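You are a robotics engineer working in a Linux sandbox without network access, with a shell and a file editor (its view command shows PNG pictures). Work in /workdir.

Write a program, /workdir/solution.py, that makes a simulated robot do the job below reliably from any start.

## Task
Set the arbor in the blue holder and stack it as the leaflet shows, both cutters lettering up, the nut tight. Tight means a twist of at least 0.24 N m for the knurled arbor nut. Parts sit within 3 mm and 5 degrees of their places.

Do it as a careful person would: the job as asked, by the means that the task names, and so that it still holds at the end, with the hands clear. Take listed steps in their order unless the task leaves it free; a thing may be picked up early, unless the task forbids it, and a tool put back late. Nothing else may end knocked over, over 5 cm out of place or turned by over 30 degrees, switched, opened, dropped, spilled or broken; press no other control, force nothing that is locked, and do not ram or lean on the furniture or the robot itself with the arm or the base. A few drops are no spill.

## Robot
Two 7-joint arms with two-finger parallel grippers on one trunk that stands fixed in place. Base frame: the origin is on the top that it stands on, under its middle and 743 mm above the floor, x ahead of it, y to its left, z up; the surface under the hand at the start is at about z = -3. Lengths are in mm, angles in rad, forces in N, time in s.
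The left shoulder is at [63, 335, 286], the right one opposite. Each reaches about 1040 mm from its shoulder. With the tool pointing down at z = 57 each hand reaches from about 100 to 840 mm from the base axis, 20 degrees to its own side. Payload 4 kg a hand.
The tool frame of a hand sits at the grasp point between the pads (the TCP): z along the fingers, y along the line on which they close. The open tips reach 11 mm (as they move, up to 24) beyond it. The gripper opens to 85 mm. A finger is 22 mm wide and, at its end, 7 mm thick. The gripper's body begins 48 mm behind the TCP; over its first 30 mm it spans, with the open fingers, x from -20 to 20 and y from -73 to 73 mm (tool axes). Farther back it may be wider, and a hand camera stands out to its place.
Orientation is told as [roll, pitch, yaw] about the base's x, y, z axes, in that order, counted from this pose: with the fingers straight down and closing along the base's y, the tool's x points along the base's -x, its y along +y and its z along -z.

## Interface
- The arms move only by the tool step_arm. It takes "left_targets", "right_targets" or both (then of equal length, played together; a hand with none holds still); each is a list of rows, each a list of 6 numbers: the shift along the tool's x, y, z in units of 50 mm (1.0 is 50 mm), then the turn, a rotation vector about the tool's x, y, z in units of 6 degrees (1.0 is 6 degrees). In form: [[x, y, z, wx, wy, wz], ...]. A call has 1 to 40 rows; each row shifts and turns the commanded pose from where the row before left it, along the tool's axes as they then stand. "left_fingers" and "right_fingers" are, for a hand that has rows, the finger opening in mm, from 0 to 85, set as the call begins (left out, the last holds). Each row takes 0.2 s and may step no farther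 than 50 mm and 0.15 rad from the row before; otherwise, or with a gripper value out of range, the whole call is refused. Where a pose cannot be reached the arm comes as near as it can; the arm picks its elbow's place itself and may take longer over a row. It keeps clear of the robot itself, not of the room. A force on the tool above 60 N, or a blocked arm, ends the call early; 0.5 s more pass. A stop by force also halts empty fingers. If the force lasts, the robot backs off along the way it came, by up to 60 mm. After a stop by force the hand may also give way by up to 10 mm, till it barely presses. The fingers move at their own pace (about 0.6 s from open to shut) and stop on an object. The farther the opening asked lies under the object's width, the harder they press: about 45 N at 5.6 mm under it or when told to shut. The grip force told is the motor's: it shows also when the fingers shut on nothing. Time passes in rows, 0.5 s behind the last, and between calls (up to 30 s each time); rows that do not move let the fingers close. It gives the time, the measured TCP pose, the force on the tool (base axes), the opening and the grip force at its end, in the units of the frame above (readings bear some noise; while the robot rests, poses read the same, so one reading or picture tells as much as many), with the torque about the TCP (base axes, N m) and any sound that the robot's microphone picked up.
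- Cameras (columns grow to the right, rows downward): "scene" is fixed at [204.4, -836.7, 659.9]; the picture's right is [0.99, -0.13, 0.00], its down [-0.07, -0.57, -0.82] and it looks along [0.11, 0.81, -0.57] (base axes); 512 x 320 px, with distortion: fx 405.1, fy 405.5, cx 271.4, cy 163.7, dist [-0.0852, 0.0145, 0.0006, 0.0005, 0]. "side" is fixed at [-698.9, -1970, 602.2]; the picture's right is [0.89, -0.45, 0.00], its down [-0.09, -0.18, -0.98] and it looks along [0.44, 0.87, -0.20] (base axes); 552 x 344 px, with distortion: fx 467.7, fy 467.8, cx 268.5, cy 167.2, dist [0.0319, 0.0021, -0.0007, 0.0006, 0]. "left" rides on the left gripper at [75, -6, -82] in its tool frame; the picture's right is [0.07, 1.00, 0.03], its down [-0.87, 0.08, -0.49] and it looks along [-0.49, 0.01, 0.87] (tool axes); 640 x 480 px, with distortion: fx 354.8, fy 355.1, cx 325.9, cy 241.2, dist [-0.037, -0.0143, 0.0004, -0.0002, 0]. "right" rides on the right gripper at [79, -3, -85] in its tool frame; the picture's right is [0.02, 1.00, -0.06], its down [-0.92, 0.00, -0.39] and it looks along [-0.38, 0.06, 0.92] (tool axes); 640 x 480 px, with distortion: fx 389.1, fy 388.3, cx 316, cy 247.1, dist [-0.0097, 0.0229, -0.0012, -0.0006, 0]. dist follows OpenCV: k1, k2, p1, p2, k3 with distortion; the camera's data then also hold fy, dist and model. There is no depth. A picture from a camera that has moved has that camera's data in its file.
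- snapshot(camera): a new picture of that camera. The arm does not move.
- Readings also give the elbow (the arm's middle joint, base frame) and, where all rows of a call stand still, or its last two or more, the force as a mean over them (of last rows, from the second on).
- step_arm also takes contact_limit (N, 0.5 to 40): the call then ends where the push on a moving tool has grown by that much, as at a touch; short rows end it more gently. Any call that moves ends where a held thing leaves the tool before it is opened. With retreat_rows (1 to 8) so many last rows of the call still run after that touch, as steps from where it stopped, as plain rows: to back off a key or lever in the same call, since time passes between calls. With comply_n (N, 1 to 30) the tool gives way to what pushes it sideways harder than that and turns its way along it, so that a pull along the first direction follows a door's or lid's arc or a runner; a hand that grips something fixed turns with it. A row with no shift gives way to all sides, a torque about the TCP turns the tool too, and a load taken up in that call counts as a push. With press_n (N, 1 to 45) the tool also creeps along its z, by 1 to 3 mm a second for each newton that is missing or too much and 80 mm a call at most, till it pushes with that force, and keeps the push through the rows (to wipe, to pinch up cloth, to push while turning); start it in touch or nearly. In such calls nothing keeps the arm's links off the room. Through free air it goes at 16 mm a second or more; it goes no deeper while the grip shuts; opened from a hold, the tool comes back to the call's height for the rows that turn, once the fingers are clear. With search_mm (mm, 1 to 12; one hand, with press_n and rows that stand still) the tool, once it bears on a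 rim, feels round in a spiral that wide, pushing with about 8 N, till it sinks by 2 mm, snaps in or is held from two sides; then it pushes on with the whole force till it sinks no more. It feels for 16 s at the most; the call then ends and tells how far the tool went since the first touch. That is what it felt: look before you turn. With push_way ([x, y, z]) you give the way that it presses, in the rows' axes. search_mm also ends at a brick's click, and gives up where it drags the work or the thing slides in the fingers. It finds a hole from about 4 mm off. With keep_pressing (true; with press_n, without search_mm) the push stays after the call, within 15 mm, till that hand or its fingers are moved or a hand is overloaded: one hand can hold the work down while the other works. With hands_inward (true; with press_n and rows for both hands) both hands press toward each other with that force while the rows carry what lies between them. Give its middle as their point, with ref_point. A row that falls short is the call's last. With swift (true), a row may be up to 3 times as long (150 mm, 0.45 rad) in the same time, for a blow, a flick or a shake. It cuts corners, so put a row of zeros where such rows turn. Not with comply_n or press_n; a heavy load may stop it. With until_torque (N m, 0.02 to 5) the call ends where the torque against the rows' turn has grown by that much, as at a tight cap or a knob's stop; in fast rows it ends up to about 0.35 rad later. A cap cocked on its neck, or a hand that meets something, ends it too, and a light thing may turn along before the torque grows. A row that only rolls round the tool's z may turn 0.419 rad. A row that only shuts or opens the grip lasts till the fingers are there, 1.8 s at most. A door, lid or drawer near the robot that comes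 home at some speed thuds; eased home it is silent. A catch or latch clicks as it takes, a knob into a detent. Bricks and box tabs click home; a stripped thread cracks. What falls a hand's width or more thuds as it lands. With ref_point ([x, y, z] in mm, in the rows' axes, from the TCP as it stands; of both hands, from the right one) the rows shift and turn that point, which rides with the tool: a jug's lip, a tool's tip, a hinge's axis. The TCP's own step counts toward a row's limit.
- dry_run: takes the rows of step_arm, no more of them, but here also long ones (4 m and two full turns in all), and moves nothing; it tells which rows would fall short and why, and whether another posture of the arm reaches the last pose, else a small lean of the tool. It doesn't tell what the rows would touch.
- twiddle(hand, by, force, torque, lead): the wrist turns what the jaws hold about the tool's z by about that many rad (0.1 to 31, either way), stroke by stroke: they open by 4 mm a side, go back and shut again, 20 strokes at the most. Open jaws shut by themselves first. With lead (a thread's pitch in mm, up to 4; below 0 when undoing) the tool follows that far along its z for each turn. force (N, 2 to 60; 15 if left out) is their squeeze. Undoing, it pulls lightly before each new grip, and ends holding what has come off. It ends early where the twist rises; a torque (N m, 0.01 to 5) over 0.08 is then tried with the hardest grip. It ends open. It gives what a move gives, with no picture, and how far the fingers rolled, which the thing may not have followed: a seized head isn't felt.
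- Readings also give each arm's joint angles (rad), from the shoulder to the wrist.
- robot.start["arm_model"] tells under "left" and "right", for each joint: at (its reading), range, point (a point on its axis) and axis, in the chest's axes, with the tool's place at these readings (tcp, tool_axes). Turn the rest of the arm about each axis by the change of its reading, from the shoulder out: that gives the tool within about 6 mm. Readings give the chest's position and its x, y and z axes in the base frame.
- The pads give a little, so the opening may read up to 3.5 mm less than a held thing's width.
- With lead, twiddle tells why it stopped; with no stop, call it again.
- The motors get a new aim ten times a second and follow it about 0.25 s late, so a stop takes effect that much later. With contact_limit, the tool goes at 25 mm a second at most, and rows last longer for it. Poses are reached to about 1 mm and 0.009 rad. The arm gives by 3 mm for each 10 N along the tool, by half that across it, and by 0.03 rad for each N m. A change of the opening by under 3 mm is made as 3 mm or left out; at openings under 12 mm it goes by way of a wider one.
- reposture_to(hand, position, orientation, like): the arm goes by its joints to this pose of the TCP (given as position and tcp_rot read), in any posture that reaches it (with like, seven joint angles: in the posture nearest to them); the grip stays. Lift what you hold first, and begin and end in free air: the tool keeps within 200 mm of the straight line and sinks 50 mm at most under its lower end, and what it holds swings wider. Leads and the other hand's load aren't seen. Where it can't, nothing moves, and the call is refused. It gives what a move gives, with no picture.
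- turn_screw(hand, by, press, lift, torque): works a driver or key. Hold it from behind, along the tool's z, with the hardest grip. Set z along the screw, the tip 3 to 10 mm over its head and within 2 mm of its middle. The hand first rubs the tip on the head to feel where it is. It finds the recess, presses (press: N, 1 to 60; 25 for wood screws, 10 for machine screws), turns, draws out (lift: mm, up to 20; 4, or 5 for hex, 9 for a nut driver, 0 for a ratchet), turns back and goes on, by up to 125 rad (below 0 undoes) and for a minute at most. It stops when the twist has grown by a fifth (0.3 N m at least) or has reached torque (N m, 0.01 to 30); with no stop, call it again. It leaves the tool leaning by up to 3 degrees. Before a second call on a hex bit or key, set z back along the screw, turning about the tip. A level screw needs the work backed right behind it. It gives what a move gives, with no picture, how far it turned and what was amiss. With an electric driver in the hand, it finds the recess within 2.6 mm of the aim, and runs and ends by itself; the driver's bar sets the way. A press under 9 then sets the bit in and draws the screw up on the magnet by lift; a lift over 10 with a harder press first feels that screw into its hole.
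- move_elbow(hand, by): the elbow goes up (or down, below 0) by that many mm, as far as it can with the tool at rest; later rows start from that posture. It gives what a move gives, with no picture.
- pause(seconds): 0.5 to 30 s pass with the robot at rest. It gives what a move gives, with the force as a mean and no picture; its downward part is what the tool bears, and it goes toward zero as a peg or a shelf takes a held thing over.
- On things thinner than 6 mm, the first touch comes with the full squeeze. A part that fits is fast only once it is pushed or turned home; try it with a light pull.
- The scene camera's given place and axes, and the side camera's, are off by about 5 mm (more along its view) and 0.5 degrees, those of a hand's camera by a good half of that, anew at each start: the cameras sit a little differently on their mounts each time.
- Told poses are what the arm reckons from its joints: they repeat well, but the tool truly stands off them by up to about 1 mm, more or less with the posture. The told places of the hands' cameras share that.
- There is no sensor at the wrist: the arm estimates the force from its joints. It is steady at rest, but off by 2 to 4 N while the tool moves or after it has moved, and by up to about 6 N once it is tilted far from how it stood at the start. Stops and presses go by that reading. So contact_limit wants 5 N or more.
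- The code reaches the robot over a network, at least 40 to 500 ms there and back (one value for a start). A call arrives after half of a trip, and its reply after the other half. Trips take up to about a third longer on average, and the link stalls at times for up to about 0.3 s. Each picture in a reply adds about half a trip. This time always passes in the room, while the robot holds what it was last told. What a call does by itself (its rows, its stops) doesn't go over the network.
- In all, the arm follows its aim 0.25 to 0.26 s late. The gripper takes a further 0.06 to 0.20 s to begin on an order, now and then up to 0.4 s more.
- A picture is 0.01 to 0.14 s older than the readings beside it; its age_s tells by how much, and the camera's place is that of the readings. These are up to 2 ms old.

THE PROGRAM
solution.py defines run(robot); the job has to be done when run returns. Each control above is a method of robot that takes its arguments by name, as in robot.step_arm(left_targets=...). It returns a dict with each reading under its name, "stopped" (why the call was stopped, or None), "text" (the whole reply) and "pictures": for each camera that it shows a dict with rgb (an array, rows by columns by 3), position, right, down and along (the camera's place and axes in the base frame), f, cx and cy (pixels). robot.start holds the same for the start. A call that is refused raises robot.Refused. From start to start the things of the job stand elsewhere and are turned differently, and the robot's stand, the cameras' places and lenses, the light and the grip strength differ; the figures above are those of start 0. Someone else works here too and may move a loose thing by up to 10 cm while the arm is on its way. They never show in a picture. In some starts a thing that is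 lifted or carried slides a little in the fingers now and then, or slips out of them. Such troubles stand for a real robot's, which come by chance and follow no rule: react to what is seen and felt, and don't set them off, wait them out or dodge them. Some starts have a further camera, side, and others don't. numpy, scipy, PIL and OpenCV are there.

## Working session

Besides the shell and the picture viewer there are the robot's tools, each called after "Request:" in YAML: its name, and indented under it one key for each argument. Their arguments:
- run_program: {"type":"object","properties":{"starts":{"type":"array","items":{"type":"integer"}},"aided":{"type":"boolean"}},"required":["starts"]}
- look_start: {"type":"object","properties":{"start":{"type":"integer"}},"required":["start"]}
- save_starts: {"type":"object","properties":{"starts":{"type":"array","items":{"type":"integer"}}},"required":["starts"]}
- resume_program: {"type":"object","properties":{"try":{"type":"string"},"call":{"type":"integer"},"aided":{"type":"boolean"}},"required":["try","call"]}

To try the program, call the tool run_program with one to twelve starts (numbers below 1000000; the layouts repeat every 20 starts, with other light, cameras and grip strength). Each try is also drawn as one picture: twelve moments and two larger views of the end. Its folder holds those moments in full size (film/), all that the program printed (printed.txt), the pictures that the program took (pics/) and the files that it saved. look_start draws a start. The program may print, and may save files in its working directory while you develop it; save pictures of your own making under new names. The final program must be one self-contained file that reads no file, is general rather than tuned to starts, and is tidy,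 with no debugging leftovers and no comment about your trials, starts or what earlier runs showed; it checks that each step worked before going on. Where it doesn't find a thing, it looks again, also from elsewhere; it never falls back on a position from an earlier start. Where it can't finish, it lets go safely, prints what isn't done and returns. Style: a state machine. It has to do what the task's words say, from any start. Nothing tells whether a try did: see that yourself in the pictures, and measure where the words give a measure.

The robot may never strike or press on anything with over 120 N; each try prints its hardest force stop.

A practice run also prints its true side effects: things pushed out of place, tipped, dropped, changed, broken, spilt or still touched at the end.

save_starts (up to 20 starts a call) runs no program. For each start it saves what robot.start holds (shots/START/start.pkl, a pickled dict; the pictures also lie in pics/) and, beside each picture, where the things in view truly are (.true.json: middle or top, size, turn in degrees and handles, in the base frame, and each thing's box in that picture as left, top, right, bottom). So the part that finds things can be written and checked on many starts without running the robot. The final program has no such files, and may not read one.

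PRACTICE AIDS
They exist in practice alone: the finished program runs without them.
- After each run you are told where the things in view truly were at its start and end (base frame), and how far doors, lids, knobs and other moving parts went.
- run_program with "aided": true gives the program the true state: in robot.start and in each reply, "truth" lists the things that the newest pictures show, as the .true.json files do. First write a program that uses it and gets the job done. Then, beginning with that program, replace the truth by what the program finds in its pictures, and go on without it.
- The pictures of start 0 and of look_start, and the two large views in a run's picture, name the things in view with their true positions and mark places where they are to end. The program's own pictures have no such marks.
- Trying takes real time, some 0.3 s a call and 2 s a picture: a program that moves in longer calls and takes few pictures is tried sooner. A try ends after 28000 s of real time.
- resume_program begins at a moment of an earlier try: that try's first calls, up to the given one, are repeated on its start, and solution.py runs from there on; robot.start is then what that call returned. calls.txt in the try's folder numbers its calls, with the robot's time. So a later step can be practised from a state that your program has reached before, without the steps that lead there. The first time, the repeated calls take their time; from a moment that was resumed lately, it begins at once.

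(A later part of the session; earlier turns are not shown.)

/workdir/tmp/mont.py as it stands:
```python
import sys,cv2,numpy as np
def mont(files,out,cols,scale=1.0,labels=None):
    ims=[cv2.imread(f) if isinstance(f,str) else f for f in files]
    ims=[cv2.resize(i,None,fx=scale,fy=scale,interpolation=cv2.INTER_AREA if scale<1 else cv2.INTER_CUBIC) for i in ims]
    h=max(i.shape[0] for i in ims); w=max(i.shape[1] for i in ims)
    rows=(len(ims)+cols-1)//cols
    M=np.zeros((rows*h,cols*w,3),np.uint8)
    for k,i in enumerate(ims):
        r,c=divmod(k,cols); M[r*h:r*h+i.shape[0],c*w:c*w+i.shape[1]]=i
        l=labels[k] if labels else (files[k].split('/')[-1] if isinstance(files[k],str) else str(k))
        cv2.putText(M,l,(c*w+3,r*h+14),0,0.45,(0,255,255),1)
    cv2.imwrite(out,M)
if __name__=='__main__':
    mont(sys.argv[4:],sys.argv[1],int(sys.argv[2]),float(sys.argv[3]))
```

```bash
cd /workdir && cat dev/off.py; cat tmp/t3.py; cat tmp/t4.py; cat tmp/show.py; ls data runs
```

```text
import sys,pickle,time,math,cv2,numpy as np
sys.path[:0]=['/workdir/dev','/workdir/tmp']
import sol; from sol import *
from mont import mont
np.set_printoptions(precision=2,suppress=True,linewidth=170)
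TN={'arbor':'stub arbor','short collar':'short collar','long collar':'long collar','large cutter':'large slab cutter','small cutter':'small slab cutter','running bush':'running bush','nut':'knurled arbor nut'}
def mkview(d,err=None):
    pic=dict(d,rgb=cv2.imdecode(d['png'],1)); v=View(pic,d['hand'],d['p'],d['R'],d['gap'],d.get('err',np.zeros(6)) if err is None else err); v.d=d; return v
def truth(D):
    T={}
    for d in D:
        for t in d['truth'] or []: T[t['name']]=t
    return T
def old(s):
    D=[d for d in pickle.load(open(f'/workdir/data/s{s}.pkl','rb')) if d['tag'] in('survey','spin')]
    z,E=pickle.load(open('/workdir/data/cal2.pkl','rb'))[s]
    return [mkview(d,E[d['hand']]) for d in D],truth(D),z
def overlay(th,v,size=300,pad=8,draw=True):
    e=th.shape.edges((v.eye-th.foot)@th.axes/th.scale); u=v.project(th.foot+th.scale*e[:,:3]@th.axes.T)
    c=(u.min(0)+u.max(0))/2; k=size/((u.max(0)-u.min(0)).max()+2*pad)
    im=cv2.warpAffine(v.rgb[...,::-1],np.array([[k,0,size/2-k*c[0]],[0,k,size/2-k*c[1]]]),(size,size),flags=cv2.INTER_CUBIC)
    if draw:
        for p in (u-c)*k+size/2: cv2.circle(im,(int(p[0]*8),int(p[1]*8)),6,(0,255,0),-1,cv2.LINE_AA,3)
    return im
def surveys(name):
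    """groups of 20 survey shots"""
    D=[d for d in pickle.load(open(f'/workdir/data/r{name}.pkl','rb')) if d['tag'].startswith('survey')]
    import re
    z=float(re.search(r'CAL (\S+)',open(f'/workdir/data/r{name}.log').read()).group(1))
    return [D[i:i+20] for i in range(0,len(D),20)],z
SH={s.name:s for s in [ARBOR]+RINGS}
import sys; sys.path.insert(0,'dev')
from off import *
import os
cv2.setNumThreads(1)
sol.VERB=int(os.environ.get('V',0))
o=[]
for a in sys.argv[2:]:
    n,k,names=a.split(':');S,z=surveys(n);D=S[int(k)]
    T=truth(D);T0=truth(S[0]);V=[mkview(d) for d in D]
    fn=f'data/F{n}_{k}.pkl'
    if not os.path.exists(fn): pickle.dump([(f.shape.name,f.foot,f.axes,f.score) for f in find([ARBOR]+RINGS+[HOLDER],V,z).values()],open(fn,'wb'))
    F=[Thing({**SH,'holder':HOLDER}[q[0]],q[1],q[2],1,q[3]) for q in pickle.load(open(fn,'rb')) if q[3]>.36]
    C=Clutter(V,z,F)
    for i in names:
        sh=([ARBOR]+RINGS)[int(i)];t0=T0.get(TN[sh.name]);t=time.time()
        P=C.hiding_places(np.array(t0['centre'] if t0 else [300,0,0]))
        P=P[np.min([f.distance(P+5*UP) for f in F],0)>3]
        fits=rummage(sh,V,P)
        fits=[replace(x,score=certainty(x,V)+x.score*1j) for x in fits];fits.sort(key=lambda x:-x.score.real);f=fits[0];tt=T.get(TN[sh.name])
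        print(n,sh.name,len(P),f'{time.time()-t:.0f}s',f.middle.round(),round(math.degrees(math.acos(f.axes[2,2]))),np.array([x.score for x in fits if x is f or apart(x.middle,f.middle)>12][:3]),len(fits),tt and (tt['centre'],tt['tilt']),flush=True)
        vs=sorted([v for v in V if v.shows(f)],key=lambda v:np.linalg.norm(v.eye-f.foot))
        o.append(np.vstack([overlay(f,v,200) for v in (vs[0],vs[min(2,len(vs)-1)])]))
cv2.imwrite(sys.argv[1],np.hstack(o))
import sys; sys.path.insert(0,'dev')
from off import *
cv2.setNumThreads(1)
sol.SEEN=0.12
for s in range(int(sys.argv[1]),21,2):
    V,T,z=old(s);F=find([ARBOR]+RINGS+[HOLDER],V,z);o=[]
    for sh in [ARBOR]+RINGS+[HOLDER]:
        f=F.get(sh);t=T.get(TN.get(sh.name))
        if not f:o.append('MISS');continue
        e=''
        if t and apart(t['centre'],f.foot)>2.5:e+=f"!d{apart(t['centre'],f.foot):.0f}"
        if t and sh.keyed and abs(wrap(f.yaw-math.radians(t['yaw'])))>.08:e+=f"!y{math.degrees(wrap(f.yaw-math.radians(t['yaw']))):.0f}"
        if not f.upright:e+='!flip'
        if sh.faces_differ: e+=f"/{rated(best_spin(f.flipped(),V),V).score:.2f}"
        if sh.colours:e+=f"c{colourfulness(f,V):.2f}"
        o.append(f'{f.score:.2f}{e}')
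    print(s,*o,flush=True)
import sys; sys.path.insert(0,'dev')
from off import *
o=[];L=[]
for a in sys.argv[3:]:
    s,ii=a.split(':');D=pickle.load(open(f'data/r{s}.pkl','rb'))
    for i in ii.split(','):
        d=D[int(i)];o.append(cv2.imdecode(d['png'],1)[...,::-1].copy());L.append(f'{s}:{i} '+d['tag'])
mont(o,'tmp/m1.png',int(sys.argv[1]),float(sys.argv[2]),L)
data:
F21_1.pkl
Fa25_1.pkl
Fa25_2.pkl
Fb29_1.pkl
Fb32_1.pkl
Fb35_1.pkl
Fb36_1.pkl
Fb39_1.pkl
cal.pkl
cal2.pkl
e1.pkl
e2.pkl
e3.pkl
e4.pkl
n6.pkl
r21.log
r21.pkl
r22.pkl
r23.log
r23.pkl
r24.log
r24.pkl
r25.log
r25.pkl
r26.log
r26.pkl
r30.log
r30.pkl
r33.log
r33.pkl
r34.log
r34.pkl
ra25.log
ra25.pkl
rb27.log
rb27.pkl
rb28.log
rb28.pkl
rb29.log
rb29.pkl
rb31.log
rb32.log
rb32.pkl
rb35.log
rb35.pkl
rb36.log
rb36.pkl
rb37.log
rb37.pkl
rb38.log
rb38.pkl
rb39.log
rb39.pkl
s1.pkl
s10.pkl
s11.pkl
s12.pkl
s13.pkl
s14.pkl
s15.pkl
s16.pkl
s17.pkl
s18.pkl
s19.pkl
s2.pkl
s20.pkl
s3.pkl
s4.pkl
s5.pkl
s6.pkl
s7.pkl
s8.pkl
s9.pkl

runs:
003_start1
004_start1
005_start1
005_start8
006_start1
006_start8
007_start10
007_start2
007_start20
007_start3
007_start4
007_start5
007_start6
007_start7
007_start9
008_start11
008_start12
008_start13
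008_start14
008_start15
008_start16
008_start17
008_start18
008_start19
009_start1
010_start1
011_start1
012_start1
014_start6
015_start21
015_start22
015_start23
015_start25
016_start22
017_start21
017_start23
017_start24
017_start25
017_start26
017_start30
017_start33
017_start34
018_start25
019_start25
020_start27
020_start28
020_start29
020_start31
020_start32
020_start35
020_start36
020_start37
020_start38
020_start39
```

View /workdir/start0/pics/000_scene.png

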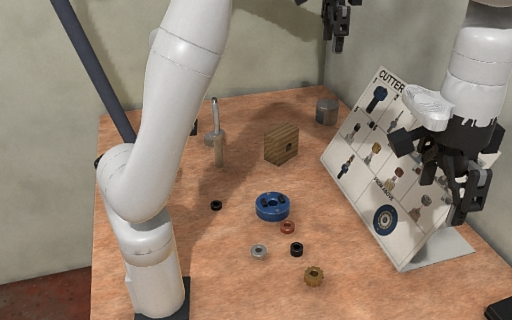

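```bash
cd /workdir && grep -h "TWIST" data/r*.log | cut -c1-200; echo; grep -H "SET\|FIT" data/r33.log data/r25.log | cut -c1-120; echo; grep -H "LOAD\|BASE" data/r*.log | cut -c6-120 | awk 'NR%1==0' | head -120
```

```text
TWIST None 2.3 8.3
TWIST None 5.4 8.3
TWIST None 8.4 8.3
TWIST None 9.7 8.3
TWIST None 9.6 8.3
TWIST the grip shut on nothing 12.0 8.3

data/r33.log:FIT True 0 [-2.19 -0.66  0.01]
data/r33.log:SET [-0.92 -0.54  0.  ] -0.9 0.58
data/r33.log:FIT False 30.0 [-0.29  0.4  29.8 ]
data/r33.log:SET [ 0.05 -0.11  0.  ] 1.8 0.31
data/r33.log:FIT False 15.0 [-0.31  0.39 15.  ]
data/r33.log:SET [0.1  0.22 0.  ] 1.0 0.33
data/r33.log:FIT True 0.0 [ 0.17 -0.04  0.2 ]
data/r33.log:SET [-0.09  0.11  0.  ] -1.4 0.35
data/r33.log:FIT False 0.0 [ 0.07  0.07 -0.3 ]
data/r33.log:SET [0.57 0.42 0.  ] 0.5 0.34
data/r33.log:FIT True 0.0 [-0.46  0.03 -0.1 ]
data/r33.log:SET [0.12 0.21 0.  ] 0.8 0.37
data/r33.log:FIT True 0.0 [-0.2  -0.21  8.1 ]
data/r33.log:SET [ 0.26 -0.18  0.  ] -0.1 0.55
data/r25.log:FIT True 0 [ 0.25 -0.07  0.1 ]
data/r25.log:SET [ 0.37 -0.51  0.  ] -0.5 0.61
data/r25.log:FIT False 30.0 [ 0.59 -0.56 29.6 ]
data/r25.log:SET [ 0.19 -0.52  0.  ] -2.2 0.28
data/r25.log:FIT False 15.0 [ 1.13 -0.41 15.5 ]
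data/r25.log:SET [ 0.54 -0.05  0.  ] 0.5 0.34
data/r25.log:FIT True 0.0 [ 0.57 -0.51  0.1 ]
data/r25.log:SET [ 0.74 -0.55  0.  ] 1.8 0.34
data/r25.log:FIT True 0.0 [-0.19  0.2  -0.1 ]
data/r25.log:SET [-0.12 -0.23  0.  ] 0.0 0.32
data/r25.log:FIT True 0.0 [ 0.29 -0.35 -0.16]
data/r25.log:SET [ 1.11 -0.59  0.  ] 0.6 0.38
data/r25.log:FIT True 0.0 [0.76 0.01 8.5 ]
data/r25.log:SET [-0.25 -0.36  0.  ] -2.0 0.62

r21.log:LOAD [-1.99  0.21  1.25] [0.23 0.84 0.45] 0.6
r21.log:LOAD [-1.52 -0.02  1.06] [ 0.04  0.75 -0.13] 0.62
r21.log:LOAD [-1.95  0.32  0.97] [0.08 1.06 0.59] 0.66
r21.log:LOAD [-0.49  0.04 -0.35] [-0.14  0.43  0.18] 0.57
r21.log:LOAD [-0.44  0.21  0.99] [-0.2  -1.63 -0.69] 0.58
r21.log:LOAD [-0.58  0.41  1.  ] [-0.02 -2.03 -1.22] 0.72
r21.log:LOAD [-0.4   0.55  0.65] [ 0.59 -1.56 -2.34] 0.63
r21.log:LOAD [-0.35  0.42  0.81] [-0.2  -1.62 -0.06] 0.32
r21.log:LOAD [-0.63  0.64  0.93] [-0.26 -0.01 -1.  ] 0.5
r21.log:LOAD [-0.23  1.11  0.34] [-0.17 -0.11 -0.79] 0.48
r21.log:LOAD [0.08 0.64 0.54] [-0.38  0.17 -0.91] 0.47
r21.log:LOAD [0.09 0.71 0.45] [ 0.04 -0.09 -0.6 ] 0.28
r21.log:LOAD [ 1.01  0.28 -1.29] [ 0.67  0.16 -2.76] 0.46
r23.log:LOAD [-0.56  0.61  0.5 ] [ 0.3   0.12 -0.59] 0.56
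r23.log:LOAD [-0.95  0.63  0.73] [ 0.29  0.54 -0.51] 0.65
r23.log:LOAD [-0.39  0.81  0.4 ] [ 0.28 -0.    0.83] 0.59
r23.log:LOAD [-0.09  0.87  0.11] [ 0.31  0.68 -0.04] 0.57
r23.log:LOAD [-1.58  0.28  2.16] [-0.52 -3.11  0.97] 0.56
r23.log:LOAD [-1.87  0.38  2.65] [ 0.3  -3.32  0.18] 0.59
r23.log:LOAD [-1.12  0.55  1.98] [ 0.71 -2.81 -0.1 ] 0.6
r23.log:LOAD [-1.45  0.38  1.99] [ 1.02 -3.16 -4.34] 0.29
r23.log:LOAD [-0.07  0.41  0.93] [ 0.58 -0.9  -0.65] 0.61
r23.log:LOAD [-0.74  0.87  1.32] [ 0.05 -0.72 -1.09] 0.61
r23.log:LOAD [-0.6   0.66  1.  ] [ 0.34 -0.83 -0.74] 0.59
r23.log:LOAD [-0.57  0.77 -0.1 ] [-1.23 -0.61 -2.34] 0.26
r23.log:LOAD [-1.2   0.17  1.54] [-0.37 -1.24  1.05] 0.59
r23.log:LOAD [-1.61  0.39  1.74] [-0.01 -2.07  0.27] 0.59
r23.log:LOAD [-1.49  0.58  1.92] [ 0.68 -1.87 -2.03] 0.55
r23.log:LOAD [-1.59  0.86  1.23] [ 1.79 -0.87 -3.02] 0.36
r23.log:LOAD [-1.76 -0.04  1.8 ] [-0.25 -1.12 -0.94] 0.54
r24.log:LOAD [-1.54 -0.48  0.58] [ 0.05  0.83 -0.7 ] 0.59
r24.log:LOAD [-1.86 -0.55  0.56] [ 0.03  0.93 -0.63] 0.61
r24.log:LOAD [-2.27 -0.03  0.48] [-0.03  1.12  0.02] 0.65
r24.log:LOAD [ 0.57 -0.73 -1.65] [-0.55  0.18 -0.7 ] 0.54
r24.log:LOAD [-1.87  0.76  2.38] [-0.39 -1.6  -2.11] 0.48
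r24.log:LOAD [-2.7   0.34  3.56] [ 0.59 -2.53 -2.07] 0.45
r24.log:LOAD [ 0.11  1.09 -0.16] [ 2.29 -5.03 -2.87] 0.34
r24.log:LOAD [ 0.49  1.27 -1.28] [ 2.97 -2.48  2.37] 0.24
r25.log:LOAD [-1.29  0.52  1.06] [ 0.49  0.58 -0.23] 0.64
r25.log:LOAD [-0.01 -0.02  0.16] [0.33 0.18 0.82] 0.67
r25.log:LOAD [-1.68 -0.15  2.02] [0.35 0.96 1.3 ] 0.67
r25.log:LOAD [ 2.   -0.23 -1.1 ] [-0.2  -0.76  0.4 ] 0.55
r25.log:LOAD [-1.18  0.14  1.77] [-0.65 -3.04 -1.26] 0.46
r25.log:LOAD [ 0.2   0.55 -0.64] [ 1.52 -0.98 -2.72] 0.56
r25.log:LOAD [-0.7  -0.1   1.81] [-0.33 -2.61 -0.86] 0.55
r25.log:LOAD [-0.61  0.03  1.89] [ 0.56 -3.43  2.  ] 0.19
r25.log:LOAD [-0.17  0.4   0.28] [ 0.23 -0.52 -0.58] 0.45
r25.log:LOAD [-0.23  0.48 -1.1 ] [-0.26  0.68 -0.62] 0.44
r25.log:LOAD [-0.43  0.15  0.6 ] [ 0.19 -0.95 -0.81] 0.42
r25.log:LOAD [-0.94  0.08  0.68] [ 0.31  0.09 -0.9 ] 0.28
r25.log:LOAD [-1.05  0.02  1.23] [ 0.47 -1.02 -4.72] 0.56
r25.log:LOAD [-0.95  0.14  1.54] [-0.31 -1.95 -0.98] 0.58
r25.log:LOAD [-0.61  0.18  1.69] [ 0.02 -1.96 -2.38] 0.56
r25.log:LOAD [-0.98  0.28  1.41] [ 0.65 -1.65 -0.24] 0.27
r25.log:LOAD [-0.39  0.56  0.95] [ 0.5  -1.47 -0.81] 0.45
r25.log:LOAD [-0.87  0.29  1.64] [-0.04 -1.88 -0.83] 0.5
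r25.log:LOAD [-0.99  0.34  1.76] [-1.5  -1.33 -0.81] 0.5
r25.log:LOAD [ 0.34  0.37 -0.45] [-1.4  -1.45 -0.9 ] 0.29
r25.log:LOAD [ 0.35  0.44 -0.06] [-0.13 -1.57 -0.04] 0.61
r25.log:LOAD [0.08 0.15 0.33] [-0.14 -1.58 -0.04] 0.69
r25.log:LOAD [-0.74 -0.04  1.82] [-0.66 -1.79 -0.2 ] 0.55
r25.log:LOAD [ 0.65 -0.09  0.22] [-0.86 -2.84 -0.26] 0.42
r25.log:LOAD [-2.07  0.34  2.48] [ 0.09 -2.95  0.01] 0.52
r25.log:LOAD [-2.89  0.26  3.35] [-0.16 -3.69  0.01] 0.48
r25.log:LOAD [-2.91  0.27  3.12] [ 1.08 -3.22  0.01] 0.45
r25.log:LOAD [ 0.24  0.07 -1.22] [-0.03  0.47 -0.  ] 0.5
r26.log:LOAD [ 0.09  0.48 -0.22] [ 0.25  0.09 -0.74] 0.58
r26.log:LOAD [-0.2   0.96 -0.12] [0.1  0.58 0.14] 0.6
r26.log:LOAD [-2.77  0.8   2.18] [ 0.09  1.35 -0.01] 0.61
r26.log:LOAD [-1.5   0.35  1.18] [-0.04  0.84  0.36] 0.56
r26.log:LOAD [-2.08  0.49  2.41] [-0.04 -2.06  1.39] 0.46
r26.log:LOAD [-1.54  0.41  2.18] [ 0.53 -2.11  0.39] 0.56
r26.log:LOAD [ 0.51  0.58 -0.74] [ 1.46 -0.05 -1.3 ] 0.48
r26.log:LOAD [0.4  0.43 0.07] [ 1.61 -0.56 -2.8 ] 0.56
r26.log:LOAD [-0.97  0.45  2.42] [ 0.3  -2.82 -1.22] 0.59
r26.log:LOAD [-1.35  0.17  2.23] [ 1.4   1.71 -0.15] 0.24
r26.log:LOAD [-0.24  0.62  0.36] [ 0.85 -0.07 -0.  ] 0.47
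r26.log:LOAD [-0.33  0.61  0.35] [ 0.53 -0.36  0.07] 0.48
r26.log:LOAD [-0.12  0.14  0.35] [ 0.86 -0.15 -0.2 ] 0.44
r26.log:LOAD [-0.45  0.01  0.59] [-0.34  0.2  -0.91] 0.3
r26.log:LOAD [ 1.7   0.42 -2.11] [ 1.5   1.13 -0.16] 0.49
r26.log:LOAD [ 0.25  0.9  -1.11] [-0.1   0.35  4.76] 0.53
r26.log:LOAD [-1.33  0.73  1.39] [ 0.04 -1.53 -2.17] 0.49
r26.log:LOAD [-0.73  0.58  0.85] [ 0.53 -2.05  0.14] 0.3
r26.log:LOAD [ 0.69  1.1  -0.84] [-0.45  0.3   0.23] 0.46
r26.log:LOAD [ 1.39  0.57 -1.05] [-0.47 -0.37  2.62] 0.46
r26.log:LOAD [ 0.23  0.1  -0.62] [-1.32 -1.11  0.44] 0.4
r26.log:LOAD [ 0.19  0.22 -0.12] [-2.39 -1.49 -0.38] 0.28
r26.log:LOAD [-1.41  0.52  2.71] [ 0.41 -2.83  0.01] 0.54
r30.log:LOAD [-1.84  0.28  0.13] [ 0.16  1.03 -0.5 ] 0.57
r30.log:LOAD [-1.32  0.3   0.04] [ 0.07  0.72 -1.02] 0.58
r30.log:LOAD [-0.78  0.34 -0.19] [-0.04  0.77 -0.2 ] 0.65
r30.log:LOAD [-0.34  0.4  -0.67] [ 0.08  0.06 -0.99] 0.59
r30.log:LOAD [-1.28  0.8   1.67] [ 0.05 -3.18  1.68] 0.56
r30.log:LOAD [-1.77  0.48  2.17] [-0.37 -3.37  3.99] 0.57
r30.log:LOAD [-1.48  0.52  1.75] [-0.91 -3.41  4.08] 0.56
r30.log:LOAD [-1.4   0.79  1.45] [ 0.6  -3.3  -5.44] 0.23
r30.log:LOAD [-0.54  0.4  -0.19] [ 0.72 -0.45 -0.37] 0.5
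r30.log:LOAD [-0.88  0.14  0.33] [-0.31 -0.33 -0.95] 0.44
r30.log:LOAD [-0.81  0.44  0.06] [-0.43 -0.18 -0.55] 0.47
r30.log:LOAD [-0.73 -0.2  -0.51] [-0.66  0.48 -1.09] 0.26
r30.log:LOAD [-0.39  0.34  0.72] [-0.13 -2.18 -0.92] 0.58
r30.log:LOAD [-0.4   0.57  1.07] [-0.16 -2.12  1.82] 0.53
r30.log:LOAD [-0.74  0.67  1.03] [-0.84 -2.31 -0.49] 0.54
r30.log:LOAD [-0.58  0.56  1.27] [ 1.03 -2.4  -0.48] 0.33
r30.log:LOAD [0.01 0.6  0.09] [ 1.03 -1.08 -0.01] 0.54
r30.log:LOAD [-0.36  0.58  0.55] [-0.23 -0.61 -0.06] 0.5
r30.log:LOAD [-0.69  0.5   0.31] [-0.38  0.2  -0.25] 0.48
r30.log:LOAD [-0.71  0.21 -0.22] [-0.76  0.01 -0.15] 0.37
r30.log:LOAD [-1.34  0.63  1.44] [ 1.03  0.16 -0.32] 0.63
r30.log:LOAD [-0.83  0.93  0.89] [-0.25 -1.13  0.07] 0.6
r30.log:LOAD [-1.5   0.99  1.82] [ 0.06 -1.62 -0.02] 0.54
r30.log:LOAD [ 2.31 -0.26 -3.89] [-0.79 -0.62  0.24] 0.32
r33.log:LOAD [-0.89  0.12  1.52] [0.18 0.15 0.43] 0.57
r33.log:LOAD [-1.08 -0.08  1.24] [0.21 0.35 0.44] 0.63
r33.log:LOAD [-1.33 -0.03  1.37] [-0.06  0.4   1.09] 0.61
r33.log:LOAD [-0.89 -0.12  1.8 ] [-0.3   0.02  0.04] 0.58
r33.log:LOAD [-1.8   0.56  2.27] [ 3.14 -1.25  1.79] 0.49
r33.log:LOAD [-1.88  0.36  2.89] [ 0.44 -2.72  0.17] 0.59
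r33.log:LOAD [-2.03  0.06  2.19] [ 1.05 -2.23 -2.58] 0.47
```

```bash
cd /workdir && grep -A14 "STATE tighten" data/r33.log | cut -c1-230; grep -A14 "STATE tighten" data/r25.log | cut -c1-230; grep -H "LOAD\|BASE" data/rb*.log data/ra25.log | cut -c6-120 | head -70
```

```text
STATE tighten nut
12.008 5
   t482.3 r [274.3 195.7 153.5] [0.599, 0.003] lean -0.016 g 50.4 F [-2.7 -0.4  0.9] T [ 0.22 -0.31 -0.04] q [ 1.18  0.73  0.01  1.29 -0.02  1.11 -0.56]  
12.008 5
   t533.1 r [274.5 195.1 150.8] [-1.975, -0.012] lean 0.014 g 50.4 F [-1.1 -1.   0. ] T [ 0.29  0.07 -0.19] q [ 1.46  0.77  0.55  1.31 -0.42  1.16 -2.85]  
12.008 5
   t593.5 r [274.3 195.3 148.2] [-1.414, -0.016] lean 0.002 g 50.4 F [-2.7 -1.4  1. ] T [ 0.23 -0.32 -0.08] q [ 1.4   0.75  0.42  1.31 -0.33  1.13 -2.36]  
1.92 3
   t619.5 r [274.1 195.1 147.1] [0.547, -0.012] lean -0.012 g 49.6 F [-2.6 -0.5  0.3] T [ 0.21 -0.24  0.02] q [ 1.12  0.75 -0.09  1.28  0.05  1.12 -0.67] the twist at the wrist rose to the torque asked for 
STATE release nut
   t620.8 r [274.1 195.1 147.1] [0.547, -0.012] lean -0.012 g 49.6 F [-2.6 -0.5  0.2] T [ 0.21 -0.24  0.02] q [ 1.12  0.75 -0.09  1.28  0.05  1.12 -0.67]  
   t622.4 r [273.1 194.9 195.6] [0.548, -0.016] lean 0.002 g 49.6 F [-0.5 -1.4  0.2] T [ 0.21  0.12 -0.1 ] q [ 1.13  0.71 -0.09  1.19  0.05  1.26 -0.67]  
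   shot 68
SET [ 0.26 -0.18  0.  ] -0.1 0.55
STATE choose 
STATE tighten nut
12.008 5
   t409.3 r [364.1 109.8 158.4] [-1.129, 0.005] lean -0.003 g 50.4 F [ 0.8 -0.1 -0.6] T [-0.15  0.02 -0.03] q [ 1.14  0.67  0.3   1.42 -0.2   1.09 -1.94]  
12.008 5
   t468.3 r [364.4 109.  155.7] [-0.566, 0.014] lean 0.014 g 50.4 F [ 0.8 -0.7  0.6] T [ 0.04 -0.03  0.05] q [ 1.11  0.68  0.24  1.4  -0.15  1.1  -1.41]  
12.008 6
   t528.9 r [364.6 109.9 152.9] [-0.004, 0.012] lean 0.032 g 50.4 F [ 0.2 -0.4  0.5] T [ 0.14  0.08 -0.02] q [ 1.02  0.68  0.07  1.39 -0.02  1.09 -0.96]  
2.094 4
   t554.1 r [364.1 109.6 151.9] [-1.136, 0.037] lean 0.007 g 50.4 F [ 0.7 -0.4  0.4] T [ 0.1  -0.02  0.11] q [ 1.18  0.7   0.35  1.4  -0.21  1.11 -1.94] the twist at the wrist rose to the torque asked for 
STATE release nut
   t555.5 r [364.1 109.6 151.9] [-1.136, 0.037] lean 0.007 g 50.4 F [ 0.7 -0.4  0.3] T [ 0.1  -0.01  0.1 ] q [ 1.18  0.7   0.35  1.4  -0.21  1.11 -1.94]  
   t557.0 r [364.3 109.3 199. ] [-1.136, 0.033] lean -0.002 g 50.4 F [ 2.1 -0.6  0.4] T [ 0.16  0.07 -0.07] q [ 1.18  0.64  0.36  1.33 -0.2   1.22 -1.95]  
   shot 68
SET [-0.25 -0.36  0.  ] -2.0 0.62
STATE choose 
rb27.log:BASE [-1.48  0.16  2.01] [-0.21 -0.06  1.45] 0.59
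rb27.log:LOAD [ 0.66  0.14 -0.27] [-0.52 -0.22 -2.02] 0.61 0.61 
rb27.log:LOAD [-1.62  0.04  0.91] [-0.41 -2.29 -3.82] 0.43 0.55 SLID
rb28.log:BASE [-0.94  0.55  1.14] [ 0.46 -0.32 -0.34] 0.49
rb28.log:LOAD [-0.04 -0.28  0.66] [-0.41  0.04  0.11] 0.42 0.44 
rb28.log:BASE [-2.39  0.37  2.39] [ 1.    2.48 -0.92] 0.31
rb28.log:LOAD [ 2.25  0.13 -2.63] [-0.47 -2.62  1.36] 0.33 0.5 SLID
rb28.log:BASE [-1.52  0.3   1.61] [ 0.09 -1.32 -0.  ] 0.54
rb28.log:LOAD [0.06 0.41 0.14] [ 0.59 -0.54 -1.95] 0.41 0.45 
rb28.log:BASE [ 0.33  0.36 -0.42] [-0.62 -0.32 -0.16] 0.57
rb28.log:LOAD [-0.43  0.43  0.89] [-0.02 -0.74  0.49] 0.41 0.43 
rb28.log:BASE [-2.56  0.68  2.8 ] [-1.43 -2.98  0.03] 0.47
rb28.log:LOAD [-0.09 -0.18 -0.91] [ 1.96 -0.56  0.11] 0.45 0.49 
rb28.log:BASE [-0.97  0.69  0.99] [-0.34 -0.42  0.  ] 0.68
rb28.log:LOAD [-0.54 -0.48  0.42] [-0.21 -0.21  0.  ] 0.49 0.5 
rb29.log:BASE [-1.58  0.49  1.78] [ 0.14 -2.15 -1.84] 0.54
rb29.log:BASE [-0.33  0.44  0.88] [-0.42 -0.41 -0.3 ] 0.55
rb29.log:BASE [-1.8   0.32  1.75] [ 0.   -2.12  3.41] 0.58
rb29.log:BASE [-0.19  0.45 -0.02] [-0.61 -0.59  0.56] 0.48
rb29.log:BASE [-1.43  0.29  1.34] [ 0.84 -2.05  0.  ] 0.51
rb29.log:BASE [-1.06  0.44  1.29] [ 0.78 -1.13  0.  ] 0.62
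rb29.log:BASE [ 0.2   0.02 -0.42] [-0.03  0.   -1.12] 0.6
rb32.log:BASE [-1.97  0.64  2.43] [ 1.05 -1.78  2.94] 0.46
rb32.log:BASE [-0.08  0.15  0.27] [-0.25 -0.19 -0.39] 0.48
rb32.log:BASE [-1.78  0.39  1.92] [-0.93 -1.13 -0.99] 0.47
rb32.log:BASE [-0.39  0.51  0.45] [-0.81 -0.33 -0.81] 0.47
rb32.log:BASE [-1.96  0.51  2.06] [ 0.06 -2.09 -0.  ] 0.51
rb32.log:BASE [-0.7   0.14  0.83] [-0.07 -0.23 -0.  ] 0.64
rb32.log:BASE [-0.46  0.24  1.4 ] [0.15 0.85 0.13] 0.57
rb35.log:BASE [-2.39  0.45  2.49] [ 0.97 -1.95  0.5 ] 0.49
rb35.log:BASE [-2.2   0.38  2.  ] [-0.37 -1.91  0.97] 0.51
rb35.log:BASE [-1.05  0.73  0.96] [-0.57 -1.06 -0.34] 0.47
rb35.log:BASE [-1.9   0.52  1.67] [-0.03 -1.87 -0.01] 0.55
rb35.log:BASE [-1.02  0.68  1.17] [-0.45 -0.69  0.  ] 0.7
rb35.log:BASE [-0.45 -0.25  0.69] [ 0.28  0.57 -0.86] 0.64
rb36.log:BASE [-0.3   0.14  0.69] [ 0.3   0.39 -0.52] 0.63
rb36.log:LOAD [ 0.04  0.16 -0.55] [-0.36 -0.33  0.46] 0.58 0.63 
rb36.log:BASE [-0.16  0.43  0.53] [ 1.32 -0.33 -1.1 ] 0.52
rb36.log:BASE [-0.7   0.52  0.66] [ 0.19 -0.43 -0.38] 0.54
rb36.log:BASE [-2.12  0.23  2.2 ] [ 1.   -2.26  1.72] 0.6
rb36.log:BASE [-0.31  0.59 -0.14] [-0.25 -0.8   0.31] 0.51
rb36.log:BASE [-0.94  0.6   0.92] [-0.07 -0.95  0.01] 0.67
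rb37.log:BASE [-0.72  1.17  1.87] [-0.3  -0.41  0.18] 0.56
rb37.log:LOAD [ 0.02 -0.03 -1.05] [ 0.26  0.71 -0.95] 0.52 0.58 
rb37.log:BASE [-1.22  0.28  1.33] [-0.18 -2.38  0.43] 0.51
rb37.log:BASE [-0.19  0.22 -0.34] [-0.24 -0.38 -0.88] 0.46
rb39.log:BASE [-2.42  0.4   2.79] [ 0.67 -2.55 -1.73] 0.53
rb39.log:BASE [ 0.72  0.76 -1.05] [-0.14  0.83  0.17] 0.43
rb39.log:BASE [-1.98  0.36  2.21] [ 0.02 -1.55  1.86] 0.46
rb39.log:BASE [-1.48  0.83  2.27] [-0.79 -1.56  0.11] 0.38
rb39.log:BASE [-1.71  0.36  2.3 ] [ 0.77 -2.29 -0.01] 0.49
rb39.log:BASE [-1.06  0.15  1.27] [ 0.23 -0.9  -0.  ] 0.62
rb39.log:BASE [-0.71  0.42  2.26] [ 0.45  0.88 -1.54] 0.6
ra25.log:BASE [-1.43  0.97  2.09] [ 0.91 -0.38  0.84] 0.61
ra25.log:LOAD [ 0.46 -0.55 -0.18] [ 0.18 -1.    2.22] 0.51 0.56 
ra25.log:LOAD [-0.02 -0.63  0.97] [-1.18 -1.44 -2.87] 0.43 0.54 SLID
ra25.log:BASE [-2.01  0.31  2.38] [ 1.1   0.64 -1.29] 0.61
ra25.log:LOAD [ 0.01  0.11 -0.26] [-1.32 -0.35 -3.27] 0.63 0.65 
ra25.log:LOAD [-0.65  0.04  0.17] [-0.97  0.23 -0.82] 0.59 0.6 
ra25.log:BASE [-2.57  0.85  2.53] [-0.28 -1.43  0.12] 0.55
ra25.log:LOAD [-0.73 -0.21  1.78] [ 0.75  0.29 -0.3 ] 0.52 0.56 
ra25.log:LOAD [-0.73  0.12  0.92] [ 0.86  0.41 -0.34] 0.49 0.51 
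ra25.log:BASE [ 1.63  0.7  -2.18] [-0.46  0.06  0.2 ] 0.56
ra25.log:LOAD [ 2.01 -0.37 -2.35] [-0.03  0.49  0.  ] 0.49 0.52 
ra25.log:LOAD [-1.3  -0.21  1.29] [ 0.17 -0.87 -0.06] 0.49 0.49 
ra25.log:BASE [-3.02  0.68  2.78] [-5.36  1.26  1.83] 0.44
ra25.log:LOAD [-1.21 -0.05  1.7 ] [-1.33  1.55 -1.11] 0.46 0.52 
ra25.log:LOAD [-0.88 -0.01  0.87] [-1.6   1.18 -1.28] 0.49 0.53 
ra25.log:BASE [-1.17  0.69  1.08] [-1.37  2.23 -3.44] 0.37
ra25.log:LOAD [ 0.87  0.15 -0.95] [-0.61 -0.04 -0.95] 0.33 0.35 
```

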